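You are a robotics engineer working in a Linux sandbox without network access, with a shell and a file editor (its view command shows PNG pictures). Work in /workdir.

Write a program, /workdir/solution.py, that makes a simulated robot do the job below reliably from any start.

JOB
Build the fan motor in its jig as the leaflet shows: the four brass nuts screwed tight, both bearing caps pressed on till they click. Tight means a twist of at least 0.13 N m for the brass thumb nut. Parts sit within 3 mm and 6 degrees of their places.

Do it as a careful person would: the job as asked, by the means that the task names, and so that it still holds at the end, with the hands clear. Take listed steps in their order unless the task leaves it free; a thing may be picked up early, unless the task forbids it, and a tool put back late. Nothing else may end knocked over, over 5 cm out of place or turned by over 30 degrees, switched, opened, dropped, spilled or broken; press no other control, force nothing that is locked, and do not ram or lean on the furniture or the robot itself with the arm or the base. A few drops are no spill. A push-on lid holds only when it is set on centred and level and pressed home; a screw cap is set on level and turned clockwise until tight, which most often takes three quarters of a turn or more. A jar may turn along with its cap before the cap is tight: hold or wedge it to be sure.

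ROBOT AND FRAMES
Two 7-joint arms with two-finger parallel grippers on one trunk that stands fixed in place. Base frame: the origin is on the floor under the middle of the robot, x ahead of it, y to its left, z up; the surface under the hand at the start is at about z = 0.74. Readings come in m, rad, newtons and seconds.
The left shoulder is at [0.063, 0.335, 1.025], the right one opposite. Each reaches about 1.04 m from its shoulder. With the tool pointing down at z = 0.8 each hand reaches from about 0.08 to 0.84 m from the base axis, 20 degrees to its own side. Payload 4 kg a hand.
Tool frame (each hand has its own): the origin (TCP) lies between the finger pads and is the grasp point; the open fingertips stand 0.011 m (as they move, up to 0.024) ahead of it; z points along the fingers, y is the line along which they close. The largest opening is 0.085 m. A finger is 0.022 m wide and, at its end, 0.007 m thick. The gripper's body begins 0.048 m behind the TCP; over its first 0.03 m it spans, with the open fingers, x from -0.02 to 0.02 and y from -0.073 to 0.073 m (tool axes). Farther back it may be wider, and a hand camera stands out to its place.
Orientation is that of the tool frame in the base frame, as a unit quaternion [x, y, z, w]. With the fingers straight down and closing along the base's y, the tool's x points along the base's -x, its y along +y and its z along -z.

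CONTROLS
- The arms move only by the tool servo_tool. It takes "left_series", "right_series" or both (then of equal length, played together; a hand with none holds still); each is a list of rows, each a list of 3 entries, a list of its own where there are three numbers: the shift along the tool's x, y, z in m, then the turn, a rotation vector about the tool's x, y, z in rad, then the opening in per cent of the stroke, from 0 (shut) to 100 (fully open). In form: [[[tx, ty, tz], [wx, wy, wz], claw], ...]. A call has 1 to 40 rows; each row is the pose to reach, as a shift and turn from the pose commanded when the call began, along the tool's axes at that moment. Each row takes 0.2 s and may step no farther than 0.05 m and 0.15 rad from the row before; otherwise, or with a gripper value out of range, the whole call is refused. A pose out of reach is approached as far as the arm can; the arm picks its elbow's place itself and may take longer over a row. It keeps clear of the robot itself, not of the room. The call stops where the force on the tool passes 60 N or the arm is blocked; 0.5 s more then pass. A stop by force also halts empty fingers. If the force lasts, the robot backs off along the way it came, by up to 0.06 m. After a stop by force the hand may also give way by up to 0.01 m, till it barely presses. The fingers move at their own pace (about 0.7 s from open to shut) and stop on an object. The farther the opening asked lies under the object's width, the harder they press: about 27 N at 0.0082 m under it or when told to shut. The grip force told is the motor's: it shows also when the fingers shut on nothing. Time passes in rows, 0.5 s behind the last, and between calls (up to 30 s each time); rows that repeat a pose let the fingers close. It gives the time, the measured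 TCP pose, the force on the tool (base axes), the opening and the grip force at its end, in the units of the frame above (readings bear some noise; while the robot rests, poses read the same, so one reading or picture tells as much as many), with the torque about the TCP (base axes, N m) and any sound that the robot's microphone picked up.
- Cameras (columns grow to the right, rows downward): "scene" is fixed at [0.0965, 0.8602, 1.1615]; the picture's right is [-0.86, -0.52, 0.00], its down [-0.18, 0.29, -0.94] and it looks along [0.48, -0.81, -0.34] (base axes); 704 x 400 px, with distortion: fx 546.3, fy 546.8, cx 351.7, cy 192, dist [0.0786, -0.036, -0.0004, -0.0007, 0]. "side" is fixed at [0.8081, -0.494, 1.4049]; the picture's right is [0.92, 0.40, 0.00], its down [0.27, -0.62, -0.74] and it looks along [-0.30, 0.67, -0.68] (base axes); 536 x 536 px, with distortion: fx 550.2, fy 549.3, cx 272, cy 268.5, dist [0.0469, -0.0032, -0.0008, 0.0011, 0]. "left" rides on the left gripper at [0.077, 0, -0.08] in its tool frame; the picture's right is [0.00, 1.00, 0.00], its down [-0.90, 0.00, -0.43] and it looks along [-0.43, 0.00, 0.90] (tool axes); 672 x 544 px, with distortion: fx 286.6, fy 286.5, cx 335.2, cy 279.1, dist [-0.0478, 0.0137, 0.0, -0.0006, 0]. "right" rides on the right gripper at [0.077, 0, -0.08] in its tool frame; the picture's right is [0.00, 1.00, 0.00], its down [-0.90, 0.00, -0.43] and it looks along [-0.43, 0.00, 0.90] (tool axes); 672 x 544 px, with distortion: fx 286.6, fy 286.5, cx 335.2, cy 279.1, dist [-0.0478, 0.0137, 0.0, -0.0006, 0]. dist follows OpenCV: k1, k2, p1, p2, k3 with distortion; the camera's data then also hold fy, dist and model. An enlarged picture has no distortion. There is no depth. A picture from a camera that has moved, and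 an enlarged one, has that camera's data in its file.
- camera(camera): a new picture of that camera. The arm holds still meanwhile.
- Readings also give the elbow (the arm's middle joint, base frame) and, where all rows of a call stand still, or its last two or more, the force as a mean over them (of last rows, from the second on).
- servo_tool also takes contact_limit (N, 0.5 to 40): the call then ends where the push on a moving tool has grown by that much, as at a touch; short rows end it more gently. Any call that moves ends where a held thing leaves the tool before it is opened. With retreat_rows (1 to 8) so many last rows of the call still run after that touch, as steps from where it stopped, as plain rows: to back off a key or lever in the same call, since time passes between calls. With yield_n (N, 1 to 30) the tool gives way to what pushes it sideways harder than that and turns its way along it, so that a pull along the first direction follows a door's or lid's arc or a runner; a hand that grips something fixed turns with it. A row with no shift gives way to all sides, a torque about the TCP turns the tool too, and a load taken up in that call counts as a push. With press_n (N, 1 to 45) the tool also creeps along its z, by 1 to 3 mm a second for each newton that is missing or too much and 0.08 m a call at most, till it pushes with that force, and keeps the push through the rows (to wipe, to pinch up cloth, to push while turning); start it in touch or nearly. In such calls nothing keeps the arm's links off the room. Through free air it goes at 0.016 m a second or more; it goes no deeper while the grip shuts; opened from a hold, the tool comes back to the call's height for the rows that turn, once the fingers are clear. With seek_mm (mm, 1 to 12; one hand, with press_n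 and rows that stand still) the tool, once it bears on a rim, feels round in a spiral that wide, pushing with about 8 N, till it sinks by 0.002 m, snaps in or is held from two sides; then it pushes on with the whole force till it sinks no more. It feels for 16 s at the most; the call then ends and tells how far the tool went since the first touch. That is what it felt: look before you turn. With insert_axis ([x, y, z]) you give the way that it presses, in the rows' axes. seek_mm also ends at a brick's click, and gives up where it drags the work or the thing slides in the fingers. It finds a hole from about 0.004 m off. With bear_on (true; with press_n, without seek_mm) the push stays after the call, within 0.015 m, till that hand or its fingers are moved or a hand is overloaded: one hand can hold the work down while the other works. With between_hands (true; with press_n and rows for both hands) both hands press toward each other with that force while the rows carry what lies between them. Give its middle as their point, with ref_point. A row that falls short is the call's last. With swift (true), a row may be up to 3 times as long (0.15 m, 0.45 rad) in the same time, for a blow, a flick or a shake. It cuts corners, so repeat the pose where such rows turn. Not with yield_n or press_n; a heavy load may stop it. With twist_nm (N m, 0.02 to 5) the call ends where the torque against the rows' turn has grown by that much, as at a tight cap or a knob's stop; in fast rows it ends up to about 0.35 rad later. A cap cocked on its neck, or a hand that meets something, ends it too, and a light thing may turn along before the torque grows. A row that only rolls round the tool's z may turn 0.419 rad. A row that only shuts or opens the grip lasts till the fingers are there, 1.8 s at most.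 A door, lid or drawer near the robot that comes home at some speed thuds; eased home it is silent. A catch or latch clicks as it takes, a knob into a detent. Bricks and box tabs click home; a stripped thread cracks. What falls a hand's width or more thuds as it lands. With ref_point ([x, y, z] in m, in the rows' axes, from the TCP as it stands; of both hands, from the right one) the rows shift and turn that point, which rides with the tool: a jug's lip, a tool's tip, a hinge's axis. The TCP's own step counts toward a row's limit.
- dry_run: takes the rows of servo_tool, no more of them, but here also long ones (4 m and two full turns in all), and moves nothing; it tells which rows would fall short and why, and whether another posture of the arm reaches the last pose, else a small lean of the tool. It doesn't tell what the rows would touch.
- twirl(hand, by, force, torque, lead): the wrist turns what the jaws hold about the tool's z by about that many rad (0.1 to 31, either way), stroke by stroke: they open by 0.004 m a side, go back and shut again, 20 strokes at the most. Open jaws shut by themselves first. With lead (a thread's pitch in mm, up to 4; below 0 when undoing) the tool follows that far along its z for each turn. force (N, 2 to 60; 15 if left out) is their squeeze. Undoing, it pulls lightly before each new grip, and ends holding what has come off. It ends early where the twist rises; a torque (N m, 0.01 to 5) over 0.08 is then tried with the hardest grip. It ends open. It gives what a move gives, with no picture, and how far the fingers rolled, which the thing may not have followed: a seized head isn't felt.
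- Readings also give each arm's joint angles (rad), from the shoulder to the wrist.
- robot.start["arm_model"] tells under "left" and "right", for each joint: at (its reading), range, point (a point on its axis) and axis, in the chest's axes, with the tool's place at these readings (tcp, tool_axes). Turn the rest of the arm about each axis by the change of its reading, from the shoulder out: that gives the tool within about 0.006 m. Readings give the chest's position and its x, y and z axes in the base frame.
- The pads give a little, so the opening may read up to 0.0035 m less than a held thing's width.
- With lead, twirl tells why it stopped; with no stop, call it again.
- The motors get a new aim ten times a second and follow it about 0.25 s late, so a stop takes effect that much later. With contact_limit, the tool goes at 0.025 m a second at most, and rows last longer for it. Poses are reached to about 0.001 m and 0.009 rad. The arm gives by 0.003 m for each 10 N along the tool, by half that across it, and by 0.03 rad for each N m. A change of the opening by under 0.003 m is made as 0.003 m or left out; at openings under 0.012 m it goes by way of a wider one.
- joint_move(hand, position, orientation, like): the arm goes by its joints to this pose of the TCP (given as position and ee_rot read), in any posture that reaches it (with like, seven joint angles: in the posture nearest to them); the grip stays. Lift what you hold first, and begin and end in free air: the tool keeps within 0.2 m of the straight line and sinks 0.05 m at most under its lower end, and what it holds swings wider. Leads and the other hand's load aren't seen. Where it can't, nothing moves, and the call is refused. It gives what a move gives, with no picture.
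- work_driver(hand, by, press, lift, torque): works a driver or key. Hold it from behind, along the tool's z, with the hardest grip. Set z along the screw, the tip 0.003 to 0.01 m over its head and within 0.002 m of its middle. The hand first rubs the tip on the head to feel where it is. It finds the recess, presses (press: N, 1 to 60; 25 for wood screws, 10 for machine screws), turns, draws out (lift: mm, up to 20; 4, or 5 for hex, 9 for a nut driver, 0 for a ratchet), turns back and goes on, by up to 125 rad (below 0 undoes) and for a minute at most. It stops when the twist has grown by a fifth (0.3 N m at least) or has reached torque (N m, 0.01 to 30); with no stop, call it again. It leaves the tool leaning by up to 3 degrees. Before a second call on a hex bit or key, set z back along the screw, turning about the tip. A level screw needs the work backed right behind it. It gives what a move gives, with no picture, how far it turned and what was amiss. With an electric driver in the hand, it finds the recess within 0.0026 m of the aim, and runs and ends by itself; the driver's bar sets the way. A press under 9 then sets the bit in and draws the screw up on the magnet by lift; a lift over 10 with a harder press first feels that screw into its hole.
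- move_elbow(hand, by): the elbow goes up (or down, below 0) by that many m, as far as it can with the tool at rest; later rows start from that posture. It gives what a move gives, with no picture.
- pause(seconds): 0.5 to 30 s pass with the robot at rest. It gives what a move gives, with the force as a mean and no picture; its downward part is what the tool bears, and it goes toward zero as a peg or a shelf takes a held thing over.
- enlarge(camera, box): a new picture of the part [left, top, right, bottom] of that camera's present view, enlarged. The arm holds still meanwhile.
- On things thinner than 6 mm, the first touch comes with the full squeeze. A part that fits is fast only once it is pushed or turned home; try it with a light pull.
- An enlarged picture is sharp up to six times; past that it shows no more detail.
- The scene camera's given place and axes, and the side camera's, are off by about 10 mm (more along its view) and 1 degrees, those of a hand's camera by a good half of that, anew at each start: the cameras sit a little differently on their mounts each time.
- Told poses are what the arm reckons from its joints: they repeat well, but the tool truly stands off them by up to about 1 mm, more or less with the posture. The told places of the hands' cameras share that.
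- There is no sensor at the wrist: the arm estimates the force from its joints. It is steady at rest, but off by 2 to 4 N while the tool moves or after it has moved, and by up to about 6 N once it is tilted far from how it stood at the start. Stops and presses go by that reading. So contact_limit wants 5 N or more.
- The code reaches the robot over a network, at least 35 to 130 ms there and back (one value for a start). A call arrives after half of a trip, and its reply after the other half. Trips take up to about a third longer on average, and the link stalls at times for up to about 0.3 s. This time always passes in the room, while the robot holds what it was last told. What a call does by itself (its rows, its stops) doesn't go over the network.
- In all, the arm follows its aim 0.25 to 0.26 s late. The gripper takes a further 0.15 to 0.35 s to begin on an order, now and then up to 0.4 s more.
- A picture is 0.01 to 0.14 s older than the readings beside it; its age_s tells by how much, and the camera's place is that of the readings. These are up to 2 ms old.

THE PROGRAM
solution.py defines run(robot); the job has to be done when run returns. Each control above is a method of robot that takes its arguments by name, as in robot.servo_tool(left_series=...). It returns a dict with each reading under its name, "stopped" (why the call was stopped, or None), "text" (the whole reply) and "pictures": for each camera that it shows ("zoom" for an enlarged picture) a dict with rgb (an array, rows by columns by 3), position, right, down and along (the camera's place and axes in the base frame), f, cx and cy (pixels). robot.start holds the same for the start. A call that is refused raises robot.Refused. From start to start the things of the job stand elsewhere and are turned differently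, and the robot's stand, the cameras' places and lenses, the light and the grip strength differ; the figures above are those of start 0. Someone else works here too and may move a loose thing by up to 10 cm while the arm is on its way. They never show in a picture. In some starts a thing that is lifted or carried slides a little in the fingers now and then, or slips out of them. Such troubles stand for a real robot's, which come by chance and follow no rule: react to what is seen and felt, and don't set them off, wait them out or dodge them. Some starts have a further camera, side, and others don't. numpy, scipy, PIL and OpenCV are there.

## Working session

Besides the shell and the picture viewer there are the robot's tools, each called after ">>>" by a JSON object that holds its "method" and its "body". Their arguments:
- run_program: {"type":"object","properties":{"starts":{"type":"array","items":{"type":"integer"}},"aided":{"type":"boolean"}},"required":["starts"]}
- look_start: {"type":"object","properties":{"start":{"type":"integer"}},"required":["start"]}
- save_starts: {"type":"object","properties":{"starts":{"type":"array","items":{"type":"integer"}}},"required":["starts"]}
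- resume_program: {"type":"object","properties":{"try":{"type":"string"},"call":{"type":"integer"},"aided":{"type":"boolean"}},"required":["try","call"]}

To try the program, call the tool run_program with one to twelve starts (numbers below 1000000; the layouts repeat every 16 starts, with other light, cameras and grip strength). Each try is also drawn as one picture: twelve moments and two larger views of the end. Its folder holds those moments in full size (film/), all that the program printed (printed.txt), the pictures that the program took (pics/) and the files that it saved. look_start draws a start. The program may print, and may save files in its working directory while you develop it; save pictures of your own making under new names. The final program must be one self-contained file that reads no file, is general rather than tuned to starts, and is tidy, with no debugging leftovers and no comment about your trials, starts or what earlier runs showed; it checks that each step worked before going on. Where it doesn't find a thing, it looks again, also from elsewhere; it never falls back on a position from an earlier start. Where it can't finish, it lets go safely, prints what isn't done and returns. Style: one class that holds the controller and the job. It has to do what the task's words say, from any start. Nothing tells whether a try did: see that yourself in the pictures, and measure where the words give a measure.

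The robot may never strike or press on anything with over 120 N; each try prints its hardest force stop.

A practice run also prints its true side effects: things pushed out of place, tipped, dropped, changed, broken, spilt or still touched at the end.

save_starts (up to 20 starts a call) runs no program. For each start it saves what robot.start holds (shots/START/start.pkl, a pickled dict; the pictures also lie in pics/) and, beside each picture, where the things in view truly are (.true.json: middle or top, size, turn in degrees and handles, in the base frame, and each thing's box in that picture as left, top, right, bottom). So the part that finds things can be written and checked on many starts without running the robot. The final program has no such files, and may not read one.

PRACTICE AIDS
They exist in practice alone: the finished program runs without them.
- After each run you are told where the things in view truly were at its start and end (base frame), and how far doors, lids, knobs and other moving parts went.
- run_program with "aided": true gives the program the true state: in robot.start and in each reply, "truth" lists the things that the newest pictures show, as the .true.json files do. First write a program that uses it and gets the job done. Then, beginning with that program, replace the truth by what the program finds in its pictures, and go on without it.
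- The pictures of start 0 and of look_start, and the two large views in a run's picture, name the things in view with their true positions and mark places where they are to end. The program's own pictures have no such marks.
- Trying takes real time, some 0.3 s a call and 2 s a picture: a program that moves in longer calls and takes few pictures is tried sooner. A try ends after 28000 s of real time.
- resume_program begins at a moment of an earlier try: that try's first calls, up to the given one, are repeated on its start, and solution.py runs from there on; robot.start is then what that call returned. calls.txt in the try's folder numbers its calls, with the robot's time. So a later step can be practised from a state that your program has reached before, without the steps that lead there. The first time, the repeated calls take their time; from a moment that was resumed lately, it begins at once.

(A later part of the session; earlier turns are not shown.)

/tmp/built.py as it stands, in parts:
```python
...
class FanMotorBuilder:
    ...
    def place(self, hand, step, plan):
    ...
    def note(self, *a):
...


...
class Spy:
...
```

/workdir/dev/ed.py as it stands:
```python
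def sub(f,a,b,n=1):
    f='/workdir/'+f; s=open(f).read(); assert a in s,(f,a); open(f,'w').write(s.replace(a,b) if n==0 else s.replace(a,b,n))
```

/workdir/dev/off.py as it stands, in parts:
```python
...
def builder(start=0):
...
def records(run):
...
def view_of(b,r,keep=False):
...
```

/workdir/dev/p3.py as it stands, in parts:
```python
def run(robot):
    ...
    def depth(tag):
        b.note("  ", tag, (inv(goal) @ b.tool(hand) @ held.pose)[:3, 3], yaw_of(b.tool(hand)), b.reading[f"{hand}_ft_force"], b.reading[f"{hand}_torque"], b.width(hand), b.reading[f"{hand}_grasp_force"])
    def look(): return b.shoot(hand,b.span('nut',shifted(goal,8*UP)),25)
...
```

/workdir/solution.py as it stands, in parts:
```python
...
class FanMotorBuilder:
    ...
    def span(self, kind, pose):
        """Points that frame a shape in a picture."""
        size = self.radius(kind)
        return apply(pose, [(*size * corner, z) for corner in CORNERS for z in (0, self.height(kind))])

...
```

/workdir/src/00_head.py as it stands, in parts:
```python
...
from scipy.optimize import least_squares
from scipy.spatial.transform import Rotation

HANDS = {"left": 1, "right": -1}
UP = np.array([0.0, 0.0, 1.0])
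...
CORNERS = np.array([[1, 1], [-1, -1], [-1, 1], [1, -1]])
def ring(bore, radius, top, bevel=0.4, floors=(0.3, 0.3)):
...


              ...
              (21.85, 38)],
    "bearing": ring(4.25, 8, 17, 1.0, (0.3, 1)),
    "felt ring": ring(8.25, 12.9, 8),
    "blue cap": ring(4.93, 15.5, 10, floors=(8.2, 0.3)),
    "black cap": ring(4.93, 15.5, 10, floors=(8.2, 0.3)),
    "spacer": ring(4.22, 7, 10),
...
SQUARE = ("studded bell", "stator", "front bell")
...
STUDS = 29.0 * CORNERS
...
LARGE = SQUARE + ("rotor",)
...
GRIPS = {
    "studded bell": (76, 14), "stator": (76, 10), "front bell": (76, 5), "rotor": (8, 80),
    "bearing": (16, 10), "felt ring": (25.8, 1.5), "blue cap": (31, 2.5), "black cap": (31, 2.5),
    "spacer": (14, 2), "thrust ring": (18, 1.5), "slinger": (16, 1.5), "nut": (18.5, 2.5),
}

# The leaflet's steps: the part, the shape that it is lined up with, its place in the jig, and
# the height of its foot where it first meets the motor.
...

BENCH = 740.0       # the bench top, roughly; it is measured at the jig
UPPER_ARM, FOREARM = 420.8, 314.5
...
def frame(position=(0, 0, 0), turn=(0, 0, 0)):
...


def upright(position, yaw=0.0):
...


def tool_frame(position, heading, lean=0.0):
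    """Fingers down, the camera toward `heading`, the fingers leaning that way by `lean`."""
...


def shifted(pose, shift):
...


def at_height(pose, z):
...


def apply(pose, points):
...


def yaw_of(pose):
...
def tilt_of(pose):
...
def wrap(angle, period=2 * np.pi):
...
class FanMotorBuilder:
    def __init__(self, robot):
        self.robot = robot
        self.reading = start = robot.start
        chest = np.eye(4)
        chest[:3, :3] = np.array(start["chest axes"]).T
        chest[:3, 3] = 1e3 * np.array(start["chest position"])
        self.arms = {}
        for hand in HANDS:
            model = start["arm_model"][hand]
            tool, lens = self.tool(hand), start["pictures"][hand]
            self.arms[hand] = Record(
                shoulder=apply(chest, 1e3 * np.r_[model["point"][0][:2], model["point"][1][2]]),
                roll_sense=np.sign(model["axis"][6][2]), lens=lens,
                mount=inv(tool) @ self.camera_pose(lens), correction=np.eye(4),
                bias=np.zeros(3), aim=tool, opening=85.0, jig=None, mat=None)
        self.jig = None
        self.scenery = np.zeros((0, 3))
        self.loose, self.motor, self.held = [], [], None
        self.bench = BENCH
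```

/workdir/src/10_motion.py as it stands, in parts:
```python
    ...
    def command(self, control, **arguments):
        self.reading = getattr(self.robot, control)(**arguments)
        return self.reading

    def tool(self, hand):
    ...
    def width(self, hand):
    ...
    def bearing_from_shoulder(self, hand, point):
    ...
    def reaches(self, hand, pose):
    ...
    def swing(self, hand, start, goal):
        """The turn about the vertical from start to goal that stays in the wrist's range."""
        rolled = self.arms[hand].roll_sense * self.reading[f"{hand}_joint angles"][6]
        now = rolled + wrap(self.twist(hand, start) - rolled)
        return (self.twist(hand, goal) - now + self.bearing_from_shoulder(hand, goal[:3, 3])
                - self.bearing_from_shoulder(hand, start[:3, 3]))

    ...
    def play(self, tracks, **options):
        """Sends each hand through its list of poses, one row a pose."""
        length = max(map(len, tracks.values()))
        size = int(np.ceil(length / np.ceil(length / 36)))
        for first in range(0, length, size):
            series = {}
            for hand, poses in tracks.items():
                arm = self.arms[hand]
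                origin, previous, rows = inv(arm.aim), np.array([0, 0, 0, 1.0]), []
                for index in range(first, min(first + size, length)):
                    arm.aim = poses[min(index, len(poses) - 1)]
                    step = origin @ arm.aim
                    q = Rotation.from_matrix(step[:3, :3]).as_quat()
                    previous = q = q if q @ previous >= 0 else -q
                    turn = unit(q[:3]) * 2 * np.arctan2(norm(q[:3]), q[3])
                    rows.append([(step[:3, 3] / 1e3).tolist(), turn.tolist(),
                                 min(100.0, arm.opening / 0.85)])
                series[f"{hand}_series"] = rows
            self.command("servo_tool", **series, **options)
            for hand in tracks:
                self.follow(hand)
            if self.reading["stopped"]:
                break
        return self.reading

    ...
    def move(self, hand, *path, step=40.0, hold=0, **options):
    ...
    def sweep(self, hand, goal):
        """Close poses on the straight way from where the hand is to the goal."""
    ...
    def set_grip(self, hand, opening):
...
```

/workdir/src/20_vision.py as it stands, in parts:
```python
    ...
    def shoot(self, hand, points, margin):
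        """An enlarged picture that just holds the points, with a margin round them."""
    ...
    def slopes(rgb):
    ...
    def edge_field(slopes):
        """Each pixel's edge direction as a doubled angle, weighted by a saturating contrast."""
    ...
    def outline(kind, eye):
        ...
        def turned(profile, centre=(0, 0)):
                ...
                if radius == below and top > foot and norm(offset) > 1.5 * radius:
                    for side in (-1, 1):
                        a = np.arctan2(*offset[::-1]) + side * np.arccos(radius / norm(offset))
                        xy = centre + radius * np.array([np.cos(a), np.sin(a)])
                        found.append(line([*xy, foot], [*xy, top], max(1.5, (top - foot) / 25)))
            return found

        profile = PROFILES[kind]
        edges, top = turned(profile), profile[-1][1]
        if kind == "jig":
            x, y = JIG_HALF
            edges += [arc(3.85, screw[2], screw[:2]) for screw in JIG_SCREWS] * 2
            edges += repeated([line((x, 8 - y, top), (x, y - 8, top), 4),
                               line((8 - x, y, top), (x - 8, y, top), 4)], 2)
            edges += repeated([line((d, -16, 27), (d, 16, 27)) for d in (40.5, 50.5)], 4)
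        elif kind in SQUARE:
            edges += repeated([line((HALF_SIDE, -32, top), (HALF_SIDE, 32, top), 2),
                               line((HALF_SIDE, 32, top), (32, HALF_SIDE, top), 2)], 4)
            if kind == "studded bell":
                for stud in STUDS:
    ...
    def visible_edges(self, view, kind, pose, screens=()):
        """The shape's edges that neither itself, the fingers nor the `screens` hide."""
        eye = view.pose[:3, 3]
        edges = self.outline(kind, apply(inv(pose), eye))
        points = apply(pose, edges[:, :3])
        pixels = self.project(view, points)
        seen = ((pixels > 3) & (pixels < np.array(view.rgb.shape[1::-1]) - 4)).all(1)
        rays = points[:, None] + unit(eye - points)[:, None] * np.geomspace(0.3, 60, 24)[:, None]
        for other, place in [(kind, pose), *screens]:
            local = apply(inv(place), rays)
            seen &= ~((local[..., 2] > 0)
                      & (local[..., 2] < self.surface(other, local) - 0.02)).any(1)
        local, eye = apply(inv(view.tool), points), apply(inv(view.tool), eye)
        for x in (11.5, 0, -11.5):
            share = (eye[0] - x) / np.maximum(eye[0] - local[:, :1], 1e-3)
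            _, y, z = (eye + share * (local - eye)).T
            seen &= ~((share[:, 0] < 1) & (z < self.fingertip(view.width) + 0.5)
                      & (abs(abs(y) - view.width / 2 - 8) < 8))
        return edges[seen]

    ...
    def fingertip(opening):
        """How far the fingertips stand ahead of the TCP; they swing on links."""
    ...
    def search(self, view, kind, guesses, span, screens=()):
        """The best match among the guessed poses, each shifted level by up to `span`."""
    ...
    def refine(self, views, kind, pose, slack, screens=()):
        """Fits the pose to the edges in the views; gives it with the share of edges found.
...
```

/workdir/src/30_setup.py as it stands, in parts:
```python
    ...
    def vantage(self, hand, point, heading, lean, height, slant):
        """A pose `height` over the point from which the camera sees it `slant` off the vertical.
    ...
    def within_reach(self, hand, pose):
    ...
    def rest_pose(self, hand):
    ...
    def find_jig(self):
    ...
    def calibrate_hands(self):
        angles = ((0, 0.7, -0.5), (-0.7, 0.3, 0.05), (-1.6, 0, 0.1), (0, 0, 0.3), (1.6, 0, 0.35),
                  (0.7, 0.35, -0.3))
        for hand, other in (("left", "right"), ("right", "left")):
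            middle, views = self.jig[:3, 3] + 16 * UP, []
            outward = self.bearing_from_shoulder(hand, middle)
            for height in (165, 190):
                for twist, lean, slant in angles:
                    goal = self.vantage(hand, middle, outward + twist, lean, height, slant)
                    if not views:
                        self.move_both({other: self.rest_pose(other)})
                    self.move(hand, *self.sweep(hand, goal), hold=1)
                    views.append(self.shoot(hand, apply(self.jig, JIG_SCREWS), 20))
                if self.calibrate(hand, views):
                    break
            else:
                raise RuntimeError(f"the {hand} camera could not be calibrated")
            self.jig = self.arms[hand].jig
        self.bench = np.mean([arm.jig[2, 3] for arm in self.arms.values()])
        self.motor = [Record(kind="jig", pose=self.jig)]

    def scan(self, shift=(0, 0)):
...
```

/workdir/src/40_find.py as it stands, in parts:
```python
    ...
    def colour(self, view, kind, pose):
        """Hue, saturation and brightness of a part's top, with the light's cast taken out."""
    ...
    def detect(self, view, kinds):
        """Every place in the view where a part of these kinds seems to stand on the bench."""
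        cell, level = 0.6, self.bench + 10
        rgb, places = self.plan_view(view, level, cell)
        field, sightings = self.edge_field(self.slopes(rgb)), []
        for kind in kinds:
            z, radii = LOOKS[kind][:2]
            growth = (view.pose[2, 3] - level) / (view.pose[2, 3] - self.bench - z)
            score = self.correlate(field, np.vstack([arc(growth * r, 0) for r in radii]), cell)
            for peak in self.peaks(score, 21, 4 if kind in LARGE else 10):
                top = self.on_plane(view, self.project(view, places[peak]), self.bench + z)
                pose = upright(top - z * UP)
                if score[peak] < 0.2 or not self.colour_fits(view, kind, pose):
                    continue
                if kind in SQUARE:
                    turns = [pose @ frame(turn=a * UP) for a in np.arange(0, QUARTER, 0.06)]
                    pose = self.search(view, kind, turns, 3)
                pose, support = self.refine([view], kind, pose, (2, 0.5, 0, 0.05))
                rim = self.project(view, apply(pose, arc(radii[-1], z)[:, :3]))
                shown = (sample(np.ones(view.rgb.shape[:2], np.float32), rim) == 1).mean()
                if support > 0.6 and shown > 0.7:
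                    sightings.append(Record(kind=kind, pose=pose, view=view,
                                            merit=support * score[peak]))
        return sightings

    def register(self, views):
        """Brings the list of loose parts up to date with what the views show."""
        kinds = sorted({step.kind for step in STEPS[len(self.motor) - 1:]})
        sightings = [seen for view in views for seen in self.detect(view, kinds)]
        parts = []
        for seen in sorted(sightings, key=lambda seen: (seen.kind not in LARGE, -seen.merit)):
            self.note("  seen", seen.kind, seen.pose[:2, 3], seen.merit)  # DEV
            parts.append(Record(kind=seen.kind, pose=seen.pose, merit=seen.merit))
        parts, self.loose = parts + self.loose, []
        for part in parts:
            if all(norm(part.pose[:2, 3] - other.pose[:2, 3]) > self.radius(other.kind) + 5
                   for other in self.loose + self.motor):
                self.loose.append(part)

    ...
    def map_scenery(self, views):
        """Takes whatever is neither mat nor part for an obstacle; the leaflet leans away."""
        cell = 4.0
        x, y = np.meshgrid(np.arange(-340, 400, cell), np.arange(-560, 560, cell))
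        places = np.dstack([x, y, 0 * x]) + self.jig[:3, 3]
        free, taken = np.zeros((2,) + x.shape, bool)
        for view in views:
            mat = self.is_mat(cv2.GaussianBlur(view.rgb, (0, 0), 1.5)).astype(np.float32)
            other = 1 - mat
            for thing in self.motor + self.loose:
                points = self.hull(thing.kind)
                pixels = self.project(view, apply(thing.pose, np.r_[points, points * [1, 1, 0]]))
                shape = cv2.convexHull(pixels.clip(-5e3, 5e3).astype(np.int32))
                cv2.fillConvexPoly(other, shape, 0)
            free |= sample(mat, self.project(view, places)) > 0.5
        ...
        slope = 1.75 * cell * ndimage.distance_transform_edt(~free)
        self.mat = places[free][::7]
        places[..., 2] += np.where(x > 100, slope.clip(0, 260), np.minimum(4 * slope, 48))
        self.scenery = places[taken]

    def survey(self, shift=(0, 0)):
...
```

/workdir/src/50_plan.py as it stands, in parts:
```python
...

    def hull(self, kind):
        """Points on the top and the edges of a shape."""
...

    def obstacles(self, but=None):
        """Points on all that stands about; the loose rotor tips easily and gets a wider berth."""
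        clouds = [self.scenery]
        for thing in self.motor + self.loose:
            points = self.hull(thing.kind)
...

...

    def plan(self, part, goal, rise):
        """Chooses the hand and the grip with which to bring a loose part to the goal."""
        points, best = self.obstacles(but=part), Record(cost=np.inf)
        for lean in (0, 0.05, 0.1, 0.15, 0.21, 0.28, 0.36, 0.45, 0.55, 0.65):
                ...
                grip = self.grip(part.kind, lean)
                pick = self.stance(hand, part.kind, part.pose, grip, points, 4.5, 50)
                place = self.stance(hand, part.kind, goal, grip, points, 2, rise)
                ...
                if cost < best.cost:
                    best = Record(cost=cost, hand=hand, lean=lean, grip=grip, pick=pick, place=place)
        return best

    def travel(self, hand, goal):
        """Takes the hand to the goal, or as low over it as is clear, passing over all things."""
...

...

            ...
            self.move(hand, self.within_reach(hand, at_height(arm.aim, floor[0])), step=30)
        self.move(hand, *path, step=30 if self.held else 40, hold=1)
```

View /workdir/dev/a.png

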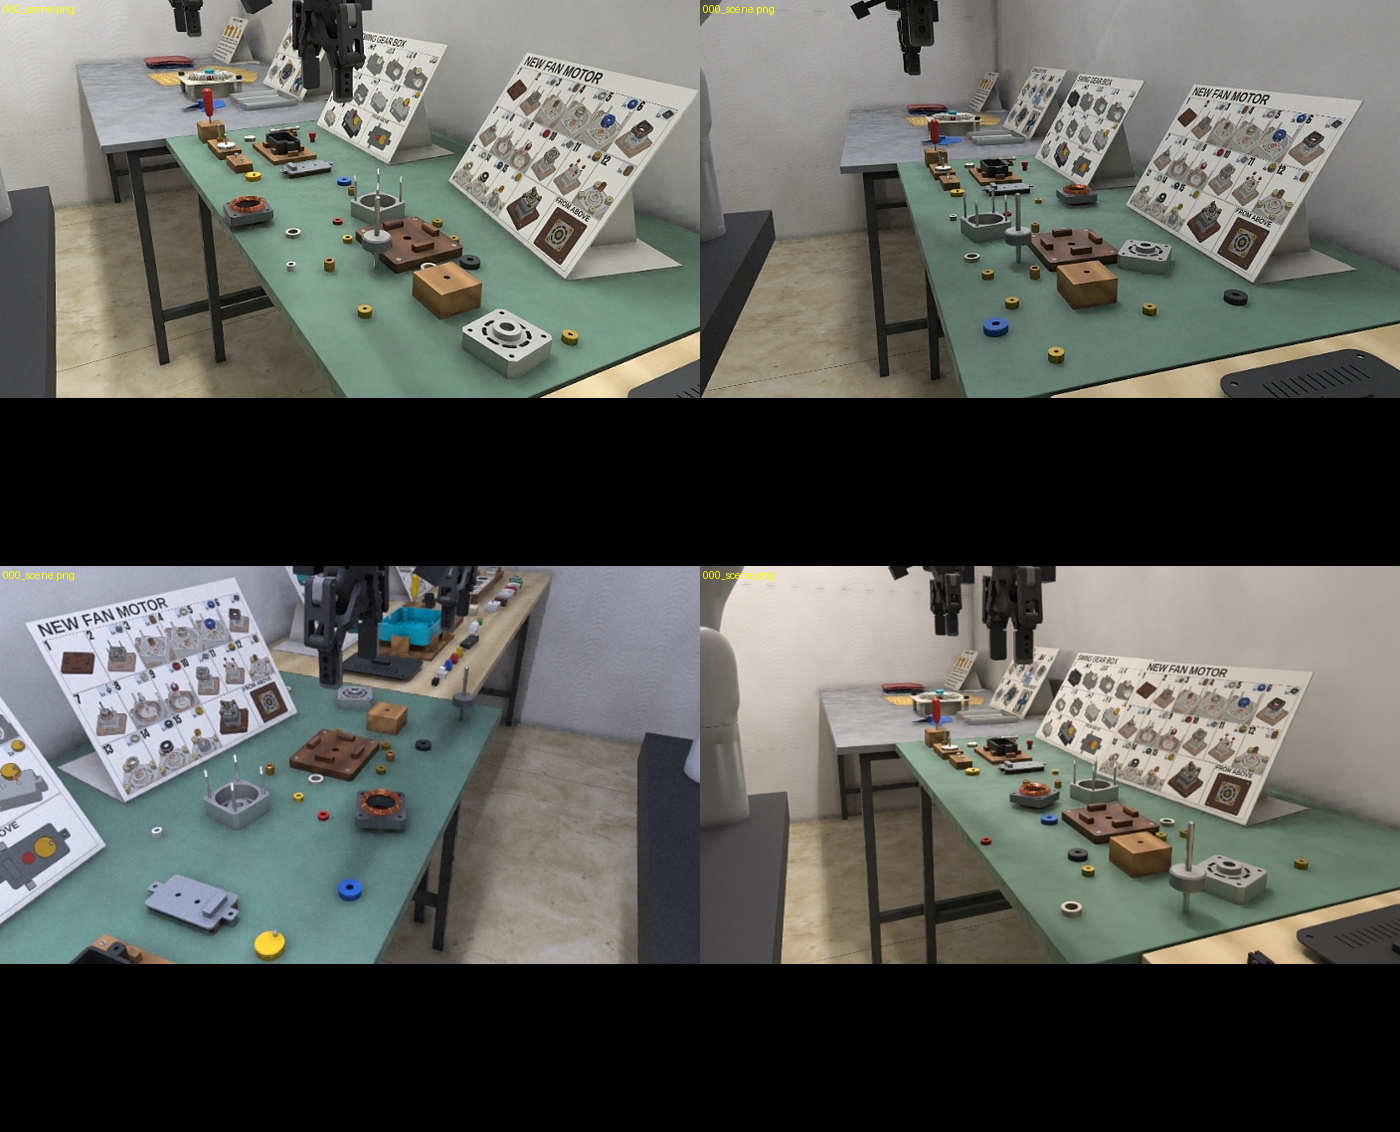

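```bash
cd /workdir && cp -r src /tmp/src_old && cat > src/60_handle.py <<'E'

    # ------------------------------------------------------------------ close looks

    def span(self, kind, pose):
        """Points that frame a shape in a picture."""
        size, top = self.radius(kind), self.height(kind)
        return apply(pose, [(*size * corner, z) for corner in CORNERS for z in (0, top)])

    def locate(self, view, kind, guesses, span, slack=(2, 0.5, 0, 0.03)):
        """Finds a shape near the guessed poses, allowing for what hides it."""
        screens = [(thing.kind, thing.pose) for thing in self.motor()
                   if norm((thing.pose - guesses[0])[:3, 3]) > 4 or thing.kind != kind]
        if self.held:
            screens.append((self.held.kind, view.tool @ self.held.pose))
        pose = self.search(view, kind, guesses, span, screens)
        pose, support = self.refine([view], kind, pose, slack, screens)
        self.note("  locate", kind, pose[:3, 3] - guesses[0][:3, 3], 1e3 * wrap(yaw_of(pose) - yaw_of(guesses[0])), support)  # DEV
        return pose, support

    def housing(self):
        """The uppermost of the square parts in the jig, or the empty jig."""
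        return [thing for thing in self.motor() if thing.kind in SQUARE + ("jig",)][-1]

    def sight_motor(self, view):
        """Brings the motor's place in the jig, and that of its shaft's end, up to date."""
        housing = self.housing()
        turns = [housing.pose @ frame(turn=a * UP) for a in (0, -0.02, 0.02, -0.04, 0.04, -0.06)]
        pose, support = self.locate(view, housing.kind, turns, 4)
        if support < 0.4:
            return False
        self.stack = at_height(inv(self.jig) @ pose, 0)
        if any(thing.kind == "rotor" for thing in self.motor()):
            upright_end = self.jig @ self.stack @ frame(SHAFT_END * UP)
            pose, support = self.locate(view, "shaft", [upright_end], 4, (2, 0.1, 0, 0))
            if support > 0.55:
                self.sway = (pose - upright_end)[:3, 3] * [1, 1, 0]
        return True

    def gauge(self, view):
        """Measures how the held part sits in the fingers; it may have slid in them."""
        held = self.held
        guess = view.tool @ held.grip
        squash = np.diag([1, min((view.width + 0.4) / GRIPS[held.kind][0], 1), 1, 1])
        if held.kind != "felt ring":
            squash = np.eye(4)
        slack, fits = (2, 0.4, 0.02 if held.kind in SQUARE else 0.006, 0.05), []
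        for slides, doubt in (([0], 0), (np.arange(-4, 14.0), 0.08)):
            guesses = [shifted(guess, -slide * UP) @ squash for slide in slides]
            pose, support = self.refine([view], held.kind, self.search(view, held.kind, guesses, 1.8),
                                        slack)
            fits.append((support - doubt, pose @ inv(squash)))
        support, pose = max(fits, key=lambda fit: fit[0])
        self.note("  gauge", held.kind, (inv(guess) @ pose)[:3, 3], 1e3 * Rotation.from_matrix((inv(guess) @ pose)[:3, :3]).as_rotvec(), support)  # DEV
        if support < 0.3:
            raise RuntimeError(f"the {held.kind} does not sit right in the fingers")
        held.pose = inv(view.tool) @ pose

    # ------------------------------------------------------------------ taking and putting down

    def engage(self, hand):
        """Makes this the working hand, with its elbow up and the other one out of the way."""
        if self.hand != hand:
            for other in sorted(HANDS, key=lambda other: other != self.hand):
                if other != hand:
                    self.travel(other, self.rest_pose(other))
        self.hand, self.jig = hand, self.arms[hand].jig
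        if abs(self.reading[f"{hand}_joint angles"][4]) > 0.5:
            self.travel(hand, self.arms[hand].aim)
            self.command("move_elbow", hand=hand, by=0.3)
            self.arms[hand].aim = self.tool(hand)

    def pick(self, plan):
        hand, kind = plan.hand, plan.part.kind
        arm, (width, height) = self.arms[hand], GRIPS[kind]
        self.note("PICK", kind, hand, plan.lean, plan.cost, plan.part.pose[:3, 3], plan.pick.room)  # DEV
        self.engage(hand)
        arm.opening = min(width + 2 * GAP, 85)
        hover = shifted(plan.pick.tool, (self.height(kind) - height + 20) * UP)
        above = self.vantage(hand, plan.pick.pose[:3, 3], yaw_of(hover), plan.lean, 130, 0.1)
        guess = at_height(plan.pick.pose, plan.pick.pose[2, 3] - self.bench + self.jig[2, 3])
        for lookout in (hover, above):
            self.travel(hand, lookout)
            pose, support = self.locate(self.shoot(hand, self.span(kind, guess), 20), kind, [guess], 8)
            if support > 0.5:
                break
        if support > 0.5 and lookout is above:
            self.travel(hand, hover)
        self.loose = [other for other in self.loose if other is not plan.part]
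        if support <= 0.5:
            raise RuntimeError(f"the {kind} is no longer where it was seen")
        tool = pose @ plan.grip
        self.move(hand, self.within_reach(hand, at_height(tool, arm.aim[2, 3])))
        self.move(hand, tool, step=5, contact_limit=TOUCH)
        if norm((self.tool(hand) - tool)[:3, 3]) > 3:
            raise RuntimeError(f"the fingers did not get round the {kind}")
        self.set_grip(hand, SOFT_GRIP if kind == "felt ring" else 0)
        self.note("  gripped", kind, self.width(hand), self.reading[f"{hand}_grasp_force"])  # DEV
        if abs(self.width(hand) + 0.6 - width) > 1.5:
            raise RuntimeError(f"the fingers missed the {kind}")
        grip = inv(shifted(plan.grip, (self.tool(hand) - tool)[2, 3] * UP))
        self.held = Record(kind=kind, grip=grip, pose=grip)
        self.move(hand, shifted(arm.aim, 12 * UP), step=6, hold=1)
        self.gauge(self.shoot(hand, self.span(kind, self.tool(hand) @ grip), 20))

    def carry(self, *poses, **options):
        """Moves the held part through these poses; gives its height over the last one."""
        self.move(self.hand, *(pose @ inv(self.held.pose) for pose in poses), **options)
        return (self.tool(self.hand) @ self.held.pose - poses[-1])[2, 3]

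    def release(self):
        self.held = None
        self.set_grip(self.hand, self.width(self.hand) + 6)
        self.move(self.hand, shifted(self.arms[self.hand].aim, 16 * UP), step=6, hold=1)

    def free_spot(self, kind):
        """A pose on the bare mat, with room round it, that both hands reach easily."""
        room = cKDTree(self.obstacles()[:, :2]).query(self.mat[:, :2])[0]
        cost = (norm(self.mat[:, :2] - (500, 0), axis=1)
                + 20 * np.maximum(1.3 * self.radius(kind) + 32 - room, 0)
                + 20 * np.maximum(120 - norm(self.mat - self.jig[:3, 3], axis=1), 0))
        return upright(self.mat[cost.argmin()])

    def set_down(self):
        hand, held, spot = self.hand, self.held, self.free_spot(self.held.kind)
        stance = self.stance(hand, held.kind, spot, inv(held.pose), self.obstacles(), GAP, 30)
        if stance.cost == np.inf:
            raise RuntimeError(f"there is no place to put the {held.kind} down")
        self.note("SET DOWN", held.kind, spot[:3, 3], stance.cost)  # DEV
        self.travel(hand, shifted(stance.pose, 15 * UP) @ inv(held.pose))
        self.carry(shifted(stance.pose, -0.7 * UP), step=3, contact_limit=TOUCH)
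        self.release()
        self.loose.insert(0, Record(kind=held.kind, pose=stance.pose))
E
cat > src/70_fit.py <<'E'

    # ------------------------------------------------------------------ fitting

    def line_up(self, step, turn):
        """Shows the held part and the motor in one picture; gives the part's place from it."""
        hand, held = self.hand, self.held
        over = self.seat(step, turn) @ frame((0, 0, step.entry - step.place[2] + 15))
        for back in (self.radius(held.kind), self.radius(held.kind) + 25):
            self.travel(hand, over @ frame((-back, 0, 0)) @ inv(held.pose))
            housing = self.housing()
            view = self.shoot(hand, np.vstack([self.span(held.kind, self.tool(hand) @ held.pose),
                                               self.span(housing.kind, housing.pose)]), 3)
            self.gauge(view)
            if self.sight_motor(view):
                return self.seat(step, turn)
        raise RuntimeError("the motor is not seen in its jig")

    def feel_round(self, centre):
        """Sinks the held part slowly in a widening spiral; tells whether it went in."""
        shares = np.linspace(0, 1, 30)
        poses = [centre @ frame((radius * np.cos(a), 0.7 * radius * np.sin(a), z),
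                                0.012 * np.sin(1.6 * a) * UP)
                 for radius, a, z in zip(np.interp(shares, (0, 0.6, 1), (0.4, 1.3, 0.3)),
                                         26 * shares, 0.5 - 5 * shares)]
        return not self.play({self.hand: [pose @ inv(self.held.pose) for pose in poses]},
                             contact_limit=TOUCH)["stopped"]

    def insert(self, step, turn):
        """Lowers the held part into its place, feeling for the way where it catches."""
        entry = step.entry - step.place[2]
        home = {"nut": 7.5, "blue cap": 5, "black cap": 5}.get(step.kind, 2.5)
        past = 1.0 if step.kind == "felt ring" else 4.0
        for offsets in (((0, 0), (0, 0)), ((0, 0), (1.2, 0), (-1.2, 0)), ((0, 1), (0, -1))):
            seat = self.line_up(step, turn)
            sway = self.sway * (step.kind != "nut")

            def way(height):
                return shifted(seat, height * UP + sway * np.clip((height - entry + 7) / 4, 0, 1))

            height = (self.arms[self.hand].aim @ self.held.pose - seat)[2, 3]
            self.carry(way(max(height, entry + 10)), step=14)
            height = self.carry(way(entry + 4), step=5, contact_limit=TOUCH)
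            for offset in (*offsets, None):
                marks = [mark for mark in (entry - 3, entry - 7) if 0 < mark < height]
                height = self.carry(*map(way, [*marks, -past]), step=2.5, contact_limit=TOUCH) - past
                self.note("  touch", (inv(seat) @ self.tool(self.hand) @ self.held.pose)[:3, 3], self.reading[f"{self.hand}_ft_force"])  # DEV
                if height < home:
                    return
                if offset:
                    self.carry(way(height + 1) @ frame((*offset, 0)))
                    ok = self.feel_round(way(height) @ frame((*offset, 0)))
                    self.note("  felt round", offset, ok)  # DEV
                    height -= 5
        raise RuntimeError(f"the {step.kind} does not go down into its place")

    def press_cap(self):
        """Presses the held cap on till it clicks, with the fingertips where it slides in them."""
        hand, arm = self.hand, self.arms[self.hand]
        if "snap" not in self.sounds:
            self.move(hand, shifted(arm.aim, -20 * UP), step=1.5, contact_limit=28)
        self.release()
        for force in (30, 40):
            if "snap" in self.sounds:
                break
            over = arm.aim
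            self.set_grip(hand, 13)
            self.move(hand, shifted(over, -32 * UP), step=1.5, contact_limit=force)
            self.move(hand, over, step=6, hold=1)
        if "snap" not in self.sounds:
            raise RuntimeError("the cap did not click")

    def screw_nut(self, step):
        """Runs the nut down in long, light strokes and has the wrist tighten it."""
        hand, arm = self.hand, self.arms[self.hand]
        middle = at_height(self.tool(hand) @ self.held.pose, self.seat(step)[2, 3] + 7.5)[:3, 3]
        outward = self.bearing_from_shoulder(hand, middle)
        for lean in np.arange(0, 0.3, 0.01):
            pose = tool_frame(middle, outward, lean) @ frame((0, 0, 2.5 - self.fingertip(18)))
            if self.reaches(hand, pose):
                break
        self.held = None
        self.set_grip(hand, 25)
        self.move(hand, *self.sweep(hand, pose))
        neutral = arm.roll_sense * self.reading[f"{hand}_joint angles"][6]
        self.note("  screw", lean, neutral, np.array(self.reading[f"{hand}_joint angles"]))  # DEV

        def roll(start, end):
            angles = np.linspace(start, end, int(abs(end - start) / 0.41) + 2)
            if self.play({hand: [pose @ frame(turn=a * UP) for a in angles]})["stopped"]:
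                raise RuntimeError("the hand was stopped while it turned the nut")

        angle = 0.0
        for _ in range(round(NUT_TURNS * np.pi / STROKE)):
            roll(angle, neutral - STROKE)
            self.set_grip(hand, 14)
            angle = neutral + STROKE
            roll(neutral - STROKE, angle)
            self.set_grip(hand, 25)
        roll(angle, 0.0)
        stops = 0
        for torque in TORQUES:
            self.command("twirl", hand=hand, by=3.0, lead=PITCH, torque=torque)
            stops += "torque asked for" in (self.reading["stopped"] or "")
            arm.aim = self.tool(hand)
            self.move(hand, *self.sweep(hand, pose))
            if stops == 2:
                break
        self.move(hand, self.within_reach(hand, shifted(pose, 16 * UP)), step=6, hold=1)
        if not stops:
            raise RuntimeError("the nut did not come tight")

    def inspect(self, step):
        """Tells whether the step's part is seen down in its place, looking twice if need be."""
        hand, seat = self.hand, self.seat(step)
        for second in (False, True):
            if second:
                outward = self.bearing_from_shoulder(hand, seat[:3, 3])
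                self.travel(hand, self.vantage(hand, seat[:3, 3], outward, 0.15, 70, 0.35))
            housing = self.housing()
            view = self.shoot(hand, np.vstack([self.span(housing.kind, housing.pose)[4:],
                                               self.span(step.kind, seat)]), 5)
            if step.kind in SQUARE:
                pose, support = self.locate(view, step.kind, [seat], 4, (2, 3, 0.03, 0.05))
            else:
                self.sight_motor(view)
                seat = self.seat(step)
                heights = [shifted(seat, z * UP) for z in range(10)]
                pose, support = self.locate(view, step.kind, heights, 1, (0.5, 2, 0.02, 0))
            self.note("  inspect", step.kind, (pose - seat)[:3, 3], tilt_of(pose), support, np.array(self.colour(view, step.kind, pose)))  # DEV
            if support > 0.35 and (pose - seat)[2, 3] < 2.7 and tilt_of(pose) < 0.08:
                return True
        return False
E
cat > src/80_job.py <<'E'

    # ------------------------------------------------------------------ the job

    def stock(self, kind):
        """The likeliest loose parts of this kind, as many as are still needed."""
        needed = sum(step.kind == kind for step in STEPS[self.done:])
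        return [part for part in self.loose if part.kind == kind][:needed]

    def take_stock(self):
        """Looks over the bench, from new places for as long as a part is missing."""
        for shift in ((0, 0), (-70, -70), (70, 70), (-70, 70), (70, -70)):
            self.survey(shift)
            kinds = {step.kind for step in STEPS[self.done:]}
            self.note("STOCK", [(part.kind, *np.rint(part.pose[:2, 3]).astype(int).tolist()) for part in self.loose])  # DEV
            if sum(len(self.stock(kind)) for kind in kinds) == len(STEPS) - self.done:
                return

    def clear_round_jig(self):
        """Moves aside the parts that the growing motor would put out of reach."""
        for part in [part for kind in GRIPS if kind not in LARGE for part in self.stock(kind)]:
            spot = self.free_spot(part.kind)
            plan = self.plan(part, spot, 40)
            if self.plan(part, spot, 40, built=len(STEPS)).cost > plan.cost + AWKWARD:
                self.pick(plan)
                self.set_down()

    def fetch(self, step):
        """Picks up the step's part, by way of a better spot where no single grip will do."""
        parts = self.stock(step.kind)
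        if not parts:
            raise RuntimeError(f"no {step.kind} was found")
        rise = max(step.entry, 90 if step.kind == "rotor" else 60) - step.place[2] + 20
        plan = min((self.plan(part, self.seat(step), rise) for part in parts),
                   key=lambda plan: plan.cost)
        if plan.cost > AWKWARD:
            relay = self.plan(plan.part, self.free_spot(step.kind), 40)
            if relay.cost + AWKWARD / 2 < plan.cost:
                self.pick(relay)
                self.set_down()
                plan = self.plan(self.loose[0], self.seat(step), rise)
        if plan.cost == np.inf:
            self.loose = [other for other in self.loose if other is not plan.part]
            raise RuntimeError(f"the {step.kind} is out of reach")
        self.pick(plan)
        return yaw_of(plan.place.pose) - yaw_of(self.seat(step))

    def fit(self, step):
        if self.done == 0:
            self.clear_round_jig()
        turn = self.fetch(step)
        self.sounds = ""
        self.insert(step, turn)
        if step.kind == "nut":
            self.screw_nut(step)
        elif "cap" in step.kind:
            self.press_cap()
        else:
            self.release()
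        if not self.inspect(step):
            self.note("NOT VERIFIED")  # DEV
            return  # DEV
            raise RuntimeError(f"the {step.kind} is not seen in its place")

    def withdraw(self):
        """Puts down what the working hand holds and takes it clear of the work."""
        hand = self.hand
        if self.held:
            self.set_down()
        elif hand:
            self.release()
        if hand:
            self.travel(hand, self.rest_pose(hand))
        self.hand = None

    def build(self):
        try:
            self.find_jig()
            self.calibrate_hands()
            self.take_stock()
            failures = 0
            while self.done < len(STEPS):
                try:
                    self.fit(STEPS[self.done])
                    self.done, failures = self.done + 1, 0
                except RuntimeError as trouble:
                    self.note("TROUBLE", trouble)  # DEV
                    failures += 1
                    if failures == ATTEMPTS:
                        raise
                    print(f"Trying again: {trouble}.")
                    self.withdraw()
                    self.take_stock()
            print("The fan motor is built.")
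        except (RuntimeError, self.robot.Refused) as trouble:
            self.note("GAVE UP", traceback.format_exc())  # DEV
            print(f"Stopped: {trouble}. Not fitted:",
                  ", ".join(step.kind for step in STEPS[self.done:]))
        self.withdraw()
E
cat > src/90_run.py <<'E'


def run(robot):
    FanMotorBuilder(robot).build()
E
cat > dev/p4.py <<'E'
def run(robot):
    robot=Spy(robot); b=robot.b=FanMotorBuilder(robot)
    try: b.build()
    except Exception: b.note("CRASH",traceback.format_exc())
    b.note("END",b.done)
E
cd dev && python3 - <<'E'
from ed import sub
import re
h='src/00_head.py'
s=open('/workdir/'+h).read()
a=s.index("# The leaflet's steps"); b=s.index("BENCH = 740")
s=s[:a]+'''# The leaflet's steps: the part, its place in the jig, and the height of its foot where it
# first meets the motor.
STEPS = [Record(kind=kind, place=np.array(place, float), entry=entry) for kind, place, entry in [
    ("studded bell", (0, 0, 16), 27),
    ("bearing", (0, 0, 20), 29),
    ("felt ring", (0, 0, 29), 37),
    ("blue cap", (0, 0, 29), 37),
    ("stator", (0, 0, 36), 86),
    ("rotor", (0, 0, 8), 39),
    ("spacer", (0, 0, 64), 126),
    ("thrust ring", (0, 0, 74), 126),
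    ("front bell", (0, 0, 62), 106),
    *[("nut", (*stud, 86), 96) for stud in STUDS],
    ("bearing", (0, 0, 86), 126),
    ("felt ring", (0, 0, 95), 126),
    ("black cap", (0, 0, 95), 118),
    ("slinger", (0, 0, 105), 126)]]
SHAFT_END = 116     # where the last 10 mm of the fitted rotor's shaft begin

PITCH, NUT_TURNS = 0.8, 6.3
STROKE = 2.5        # how far the wrist rolls to either side while it runs a nut down
TORQUES = (0.2, 0.2, 0.2, 0.18, 0.18, 0.16, 0.16)    # N m; the pads may slip at the higher ones
TOUCH = 7           # N; the least push that the arm feels for certain
GAP = 3.5           # between an open finger and the part
SOFT_GRIP = 24.3    # the opening at which a felt ring is held and stays round
AWKWARD = 10        # the cost of a grip from which a better way is sought
ATTEMPTS = 5

'''+s[b:]
open('/workdir/'+h,'w').write(s)
sub(h,'''    "bearing": ring(4.25''','''    "shaft": [(0, 10), (2.7, 10), (4, 8.7), (4, 0)],
    "bearing": ring(4.25''')
sub(h,"from scipy.spatial.transform","from scipy.spatial import cKDTree\nfrom scipy.spatial.transform")
sub(h,'''        self.jig = None
        self.scenery = np.zeros((0, 3))
        self.loose, self.motor, self.held = [], [], None
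        self.bench = BENCH
''','''        self.bench, self.jig = BENCH, None
        self.scenery = self.mat = np.zeros((0, 3))
        self.loose, self.done = [], 0
        self.stack, self.sway = np.eye(4), np.zeros(3)
        self.hand = self.held = None
        self.sounds = ""
''')
sub('src/10_motion.py','''(**arguments)
        return''','''(**arguments)
        self.sounds += str(self.reading.get("heard") or "")
        return''')
sub('src/10_motion.py','''            if self.reading["stopped"]:
                break
''','''            if self.held and self.width(self.hand) < GRIPS[self.held.kind][0] - 4:
                kind, self.held = self.held.kind, None
                raise RuntimeError(f"the {kind} slipped out of the fingers")
            if self.reading["stopped"]:
                break
''')
sub('src/20_vision.py','''        edges, top = turned(profile), profile[-1][1]
        if kind == "jig":''','''        edges, top = turned(profile), profile[-1][1]
        if kind == "shaft":
            del edges[2]
        elif kind == "jig":''')
sub('src/20_vision.py','''        for other, place in [(kind, pose), *screens]:
            local''','''        for other, place in [(kind, pose), *screens]:
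            if (kind, other) == ("shaft", "rotor"):
                continue
            local''')
sub('src/20_vision.py','np.geomspace(0.3, 60, 24)','np.geomspace(0.3, 110, 30)')
sub('src/30_setup.py','''        self.motor = [Record(kind="jig", pose=self.jig)]
''','')
f='src/40_find.py'
sub(f,'STEPS[len(self.motor) - 1:]','STEPS[self.done:]')
sub(f,'self.loose + self.motor):','self.loose + self.motor()):')
sub(f,'for thing in self.motor + self.loose','for thing in self.motor() + self.loose')
sub(f,'''        field, sightings = self.edge_field(self.slopes(rgb)), []
''','''        field, sightings = self.edge_field(self.slopes(rgb)), []
        screens = [(thing.kind, thing.pose) for thing in self.motor()
                   if thing.kind in SQUARE + ("jig",)]
''')
sub(f,'(2, 0.5, 0, 0.05))','(2, 0.5, 0, 0.05), screens)')
sub(f,'self.mat = places[free][::7]','self.mat = places[free][::3]')
sub(f,'+ self.jig[:3, 3]\n        free','+ (*self.jig[:2, 3], self.bench)\n        free')
f='src/50_plan.py'
sub(f,'''    def hull(self, kind):''','''    def seat(self, step, turn=0.0):
        """The pose of a step's part in the motor, which has a little play in the jig."""
        return self.jig @ self.stack @ upright(step.place, turn)

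    def motor(self, built=None):
        """The jig and the parts that are fitted so far."""
        return [Record(kind="jig", pose=self.jig)] + [
            Record(kind=step.kind, pose=self.seat(step)) for step in STEPS[:built or self.done]]

    def hull(self, kind):''')
sub(f,'def obstacles(self, but=None):','def obstacles(self, but=None, built=None):')
sub(f,'self.motor + self.loose','self.motor(built) + self.loose')
sub(f,'def plan(self, part, goal, rise):','def plan(self, part, goal, rise, built=None):')
sub(f,'self.obstacles(but=part), Record(cost=np.inf)','self.obstacles(part, built), Record(cost=np.inf, part=part)')
sub(f,'points, 4.5, 50)','points, GAP, 50)')
sub(f,'''                    best = Record(cost=cost, hand=hand, lean=lean, grip=grip, pick=pick, place=place)''','''                    best = Record(cost=cost, part=part, hand=hand, lean=lean, grip=grip,
                                  pick=pick, place=place)''')
sub(f,'''        self.move(hand, *path, step=30 if self.held else 40, hold=1)''','''        if self.move(hand, *path, step=30 if self.held else 40, hold=1)["stopped"]:
            raise RuntimeError(f"the {hand} hand was stopped on its way")''')
E
cd .. && dev/build.sh dev/p4.py
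```

```text
1313 solution.py
```

```bash
cd /workdir && python3 -m pyflakes solution.py 2>&1 | head; cat > dev/t13.py <<'E'
# smoke test of the new planning helpers on an old run's survey
from off import *
import time
R=records('runs/010_start8'); b=builder(8); r=R[48]
for h,d in r['arms'].items(): vars(b.arms[h]).update(d)
b.jig=r['state']['jig']; b.bench=r['state']['bench']
vs=[view_of(b,r,True) for r in R if r['name']=='enlarge' and 'scan' in r['stack']][8:16]
b.scan=lambda s: vs
b.note=lambda *a: None
t=time.time(); b.survey(); print(time.time()-t,len(b.loose))
b.pick=lambda p: print('pick',p.part.kind,p.cost); b.set_down=lambda: None
t=time.time(); b.clear_round_jig(); print(time.time()-t)
print(b.free_spot('stator')[:3,3],b.free_spot('nut')[:3,3]); print(b.fetch(STEPS[0]))
E
python3 dev/t13.py
```

```text
python3.13: No module named pyflakes
10.17481017112732 17
1.4657182693481445
[625.35 181.34 740.45] [501.35  49.34 740.45]
pick studded bell 0.10802979939985005
0.0
```

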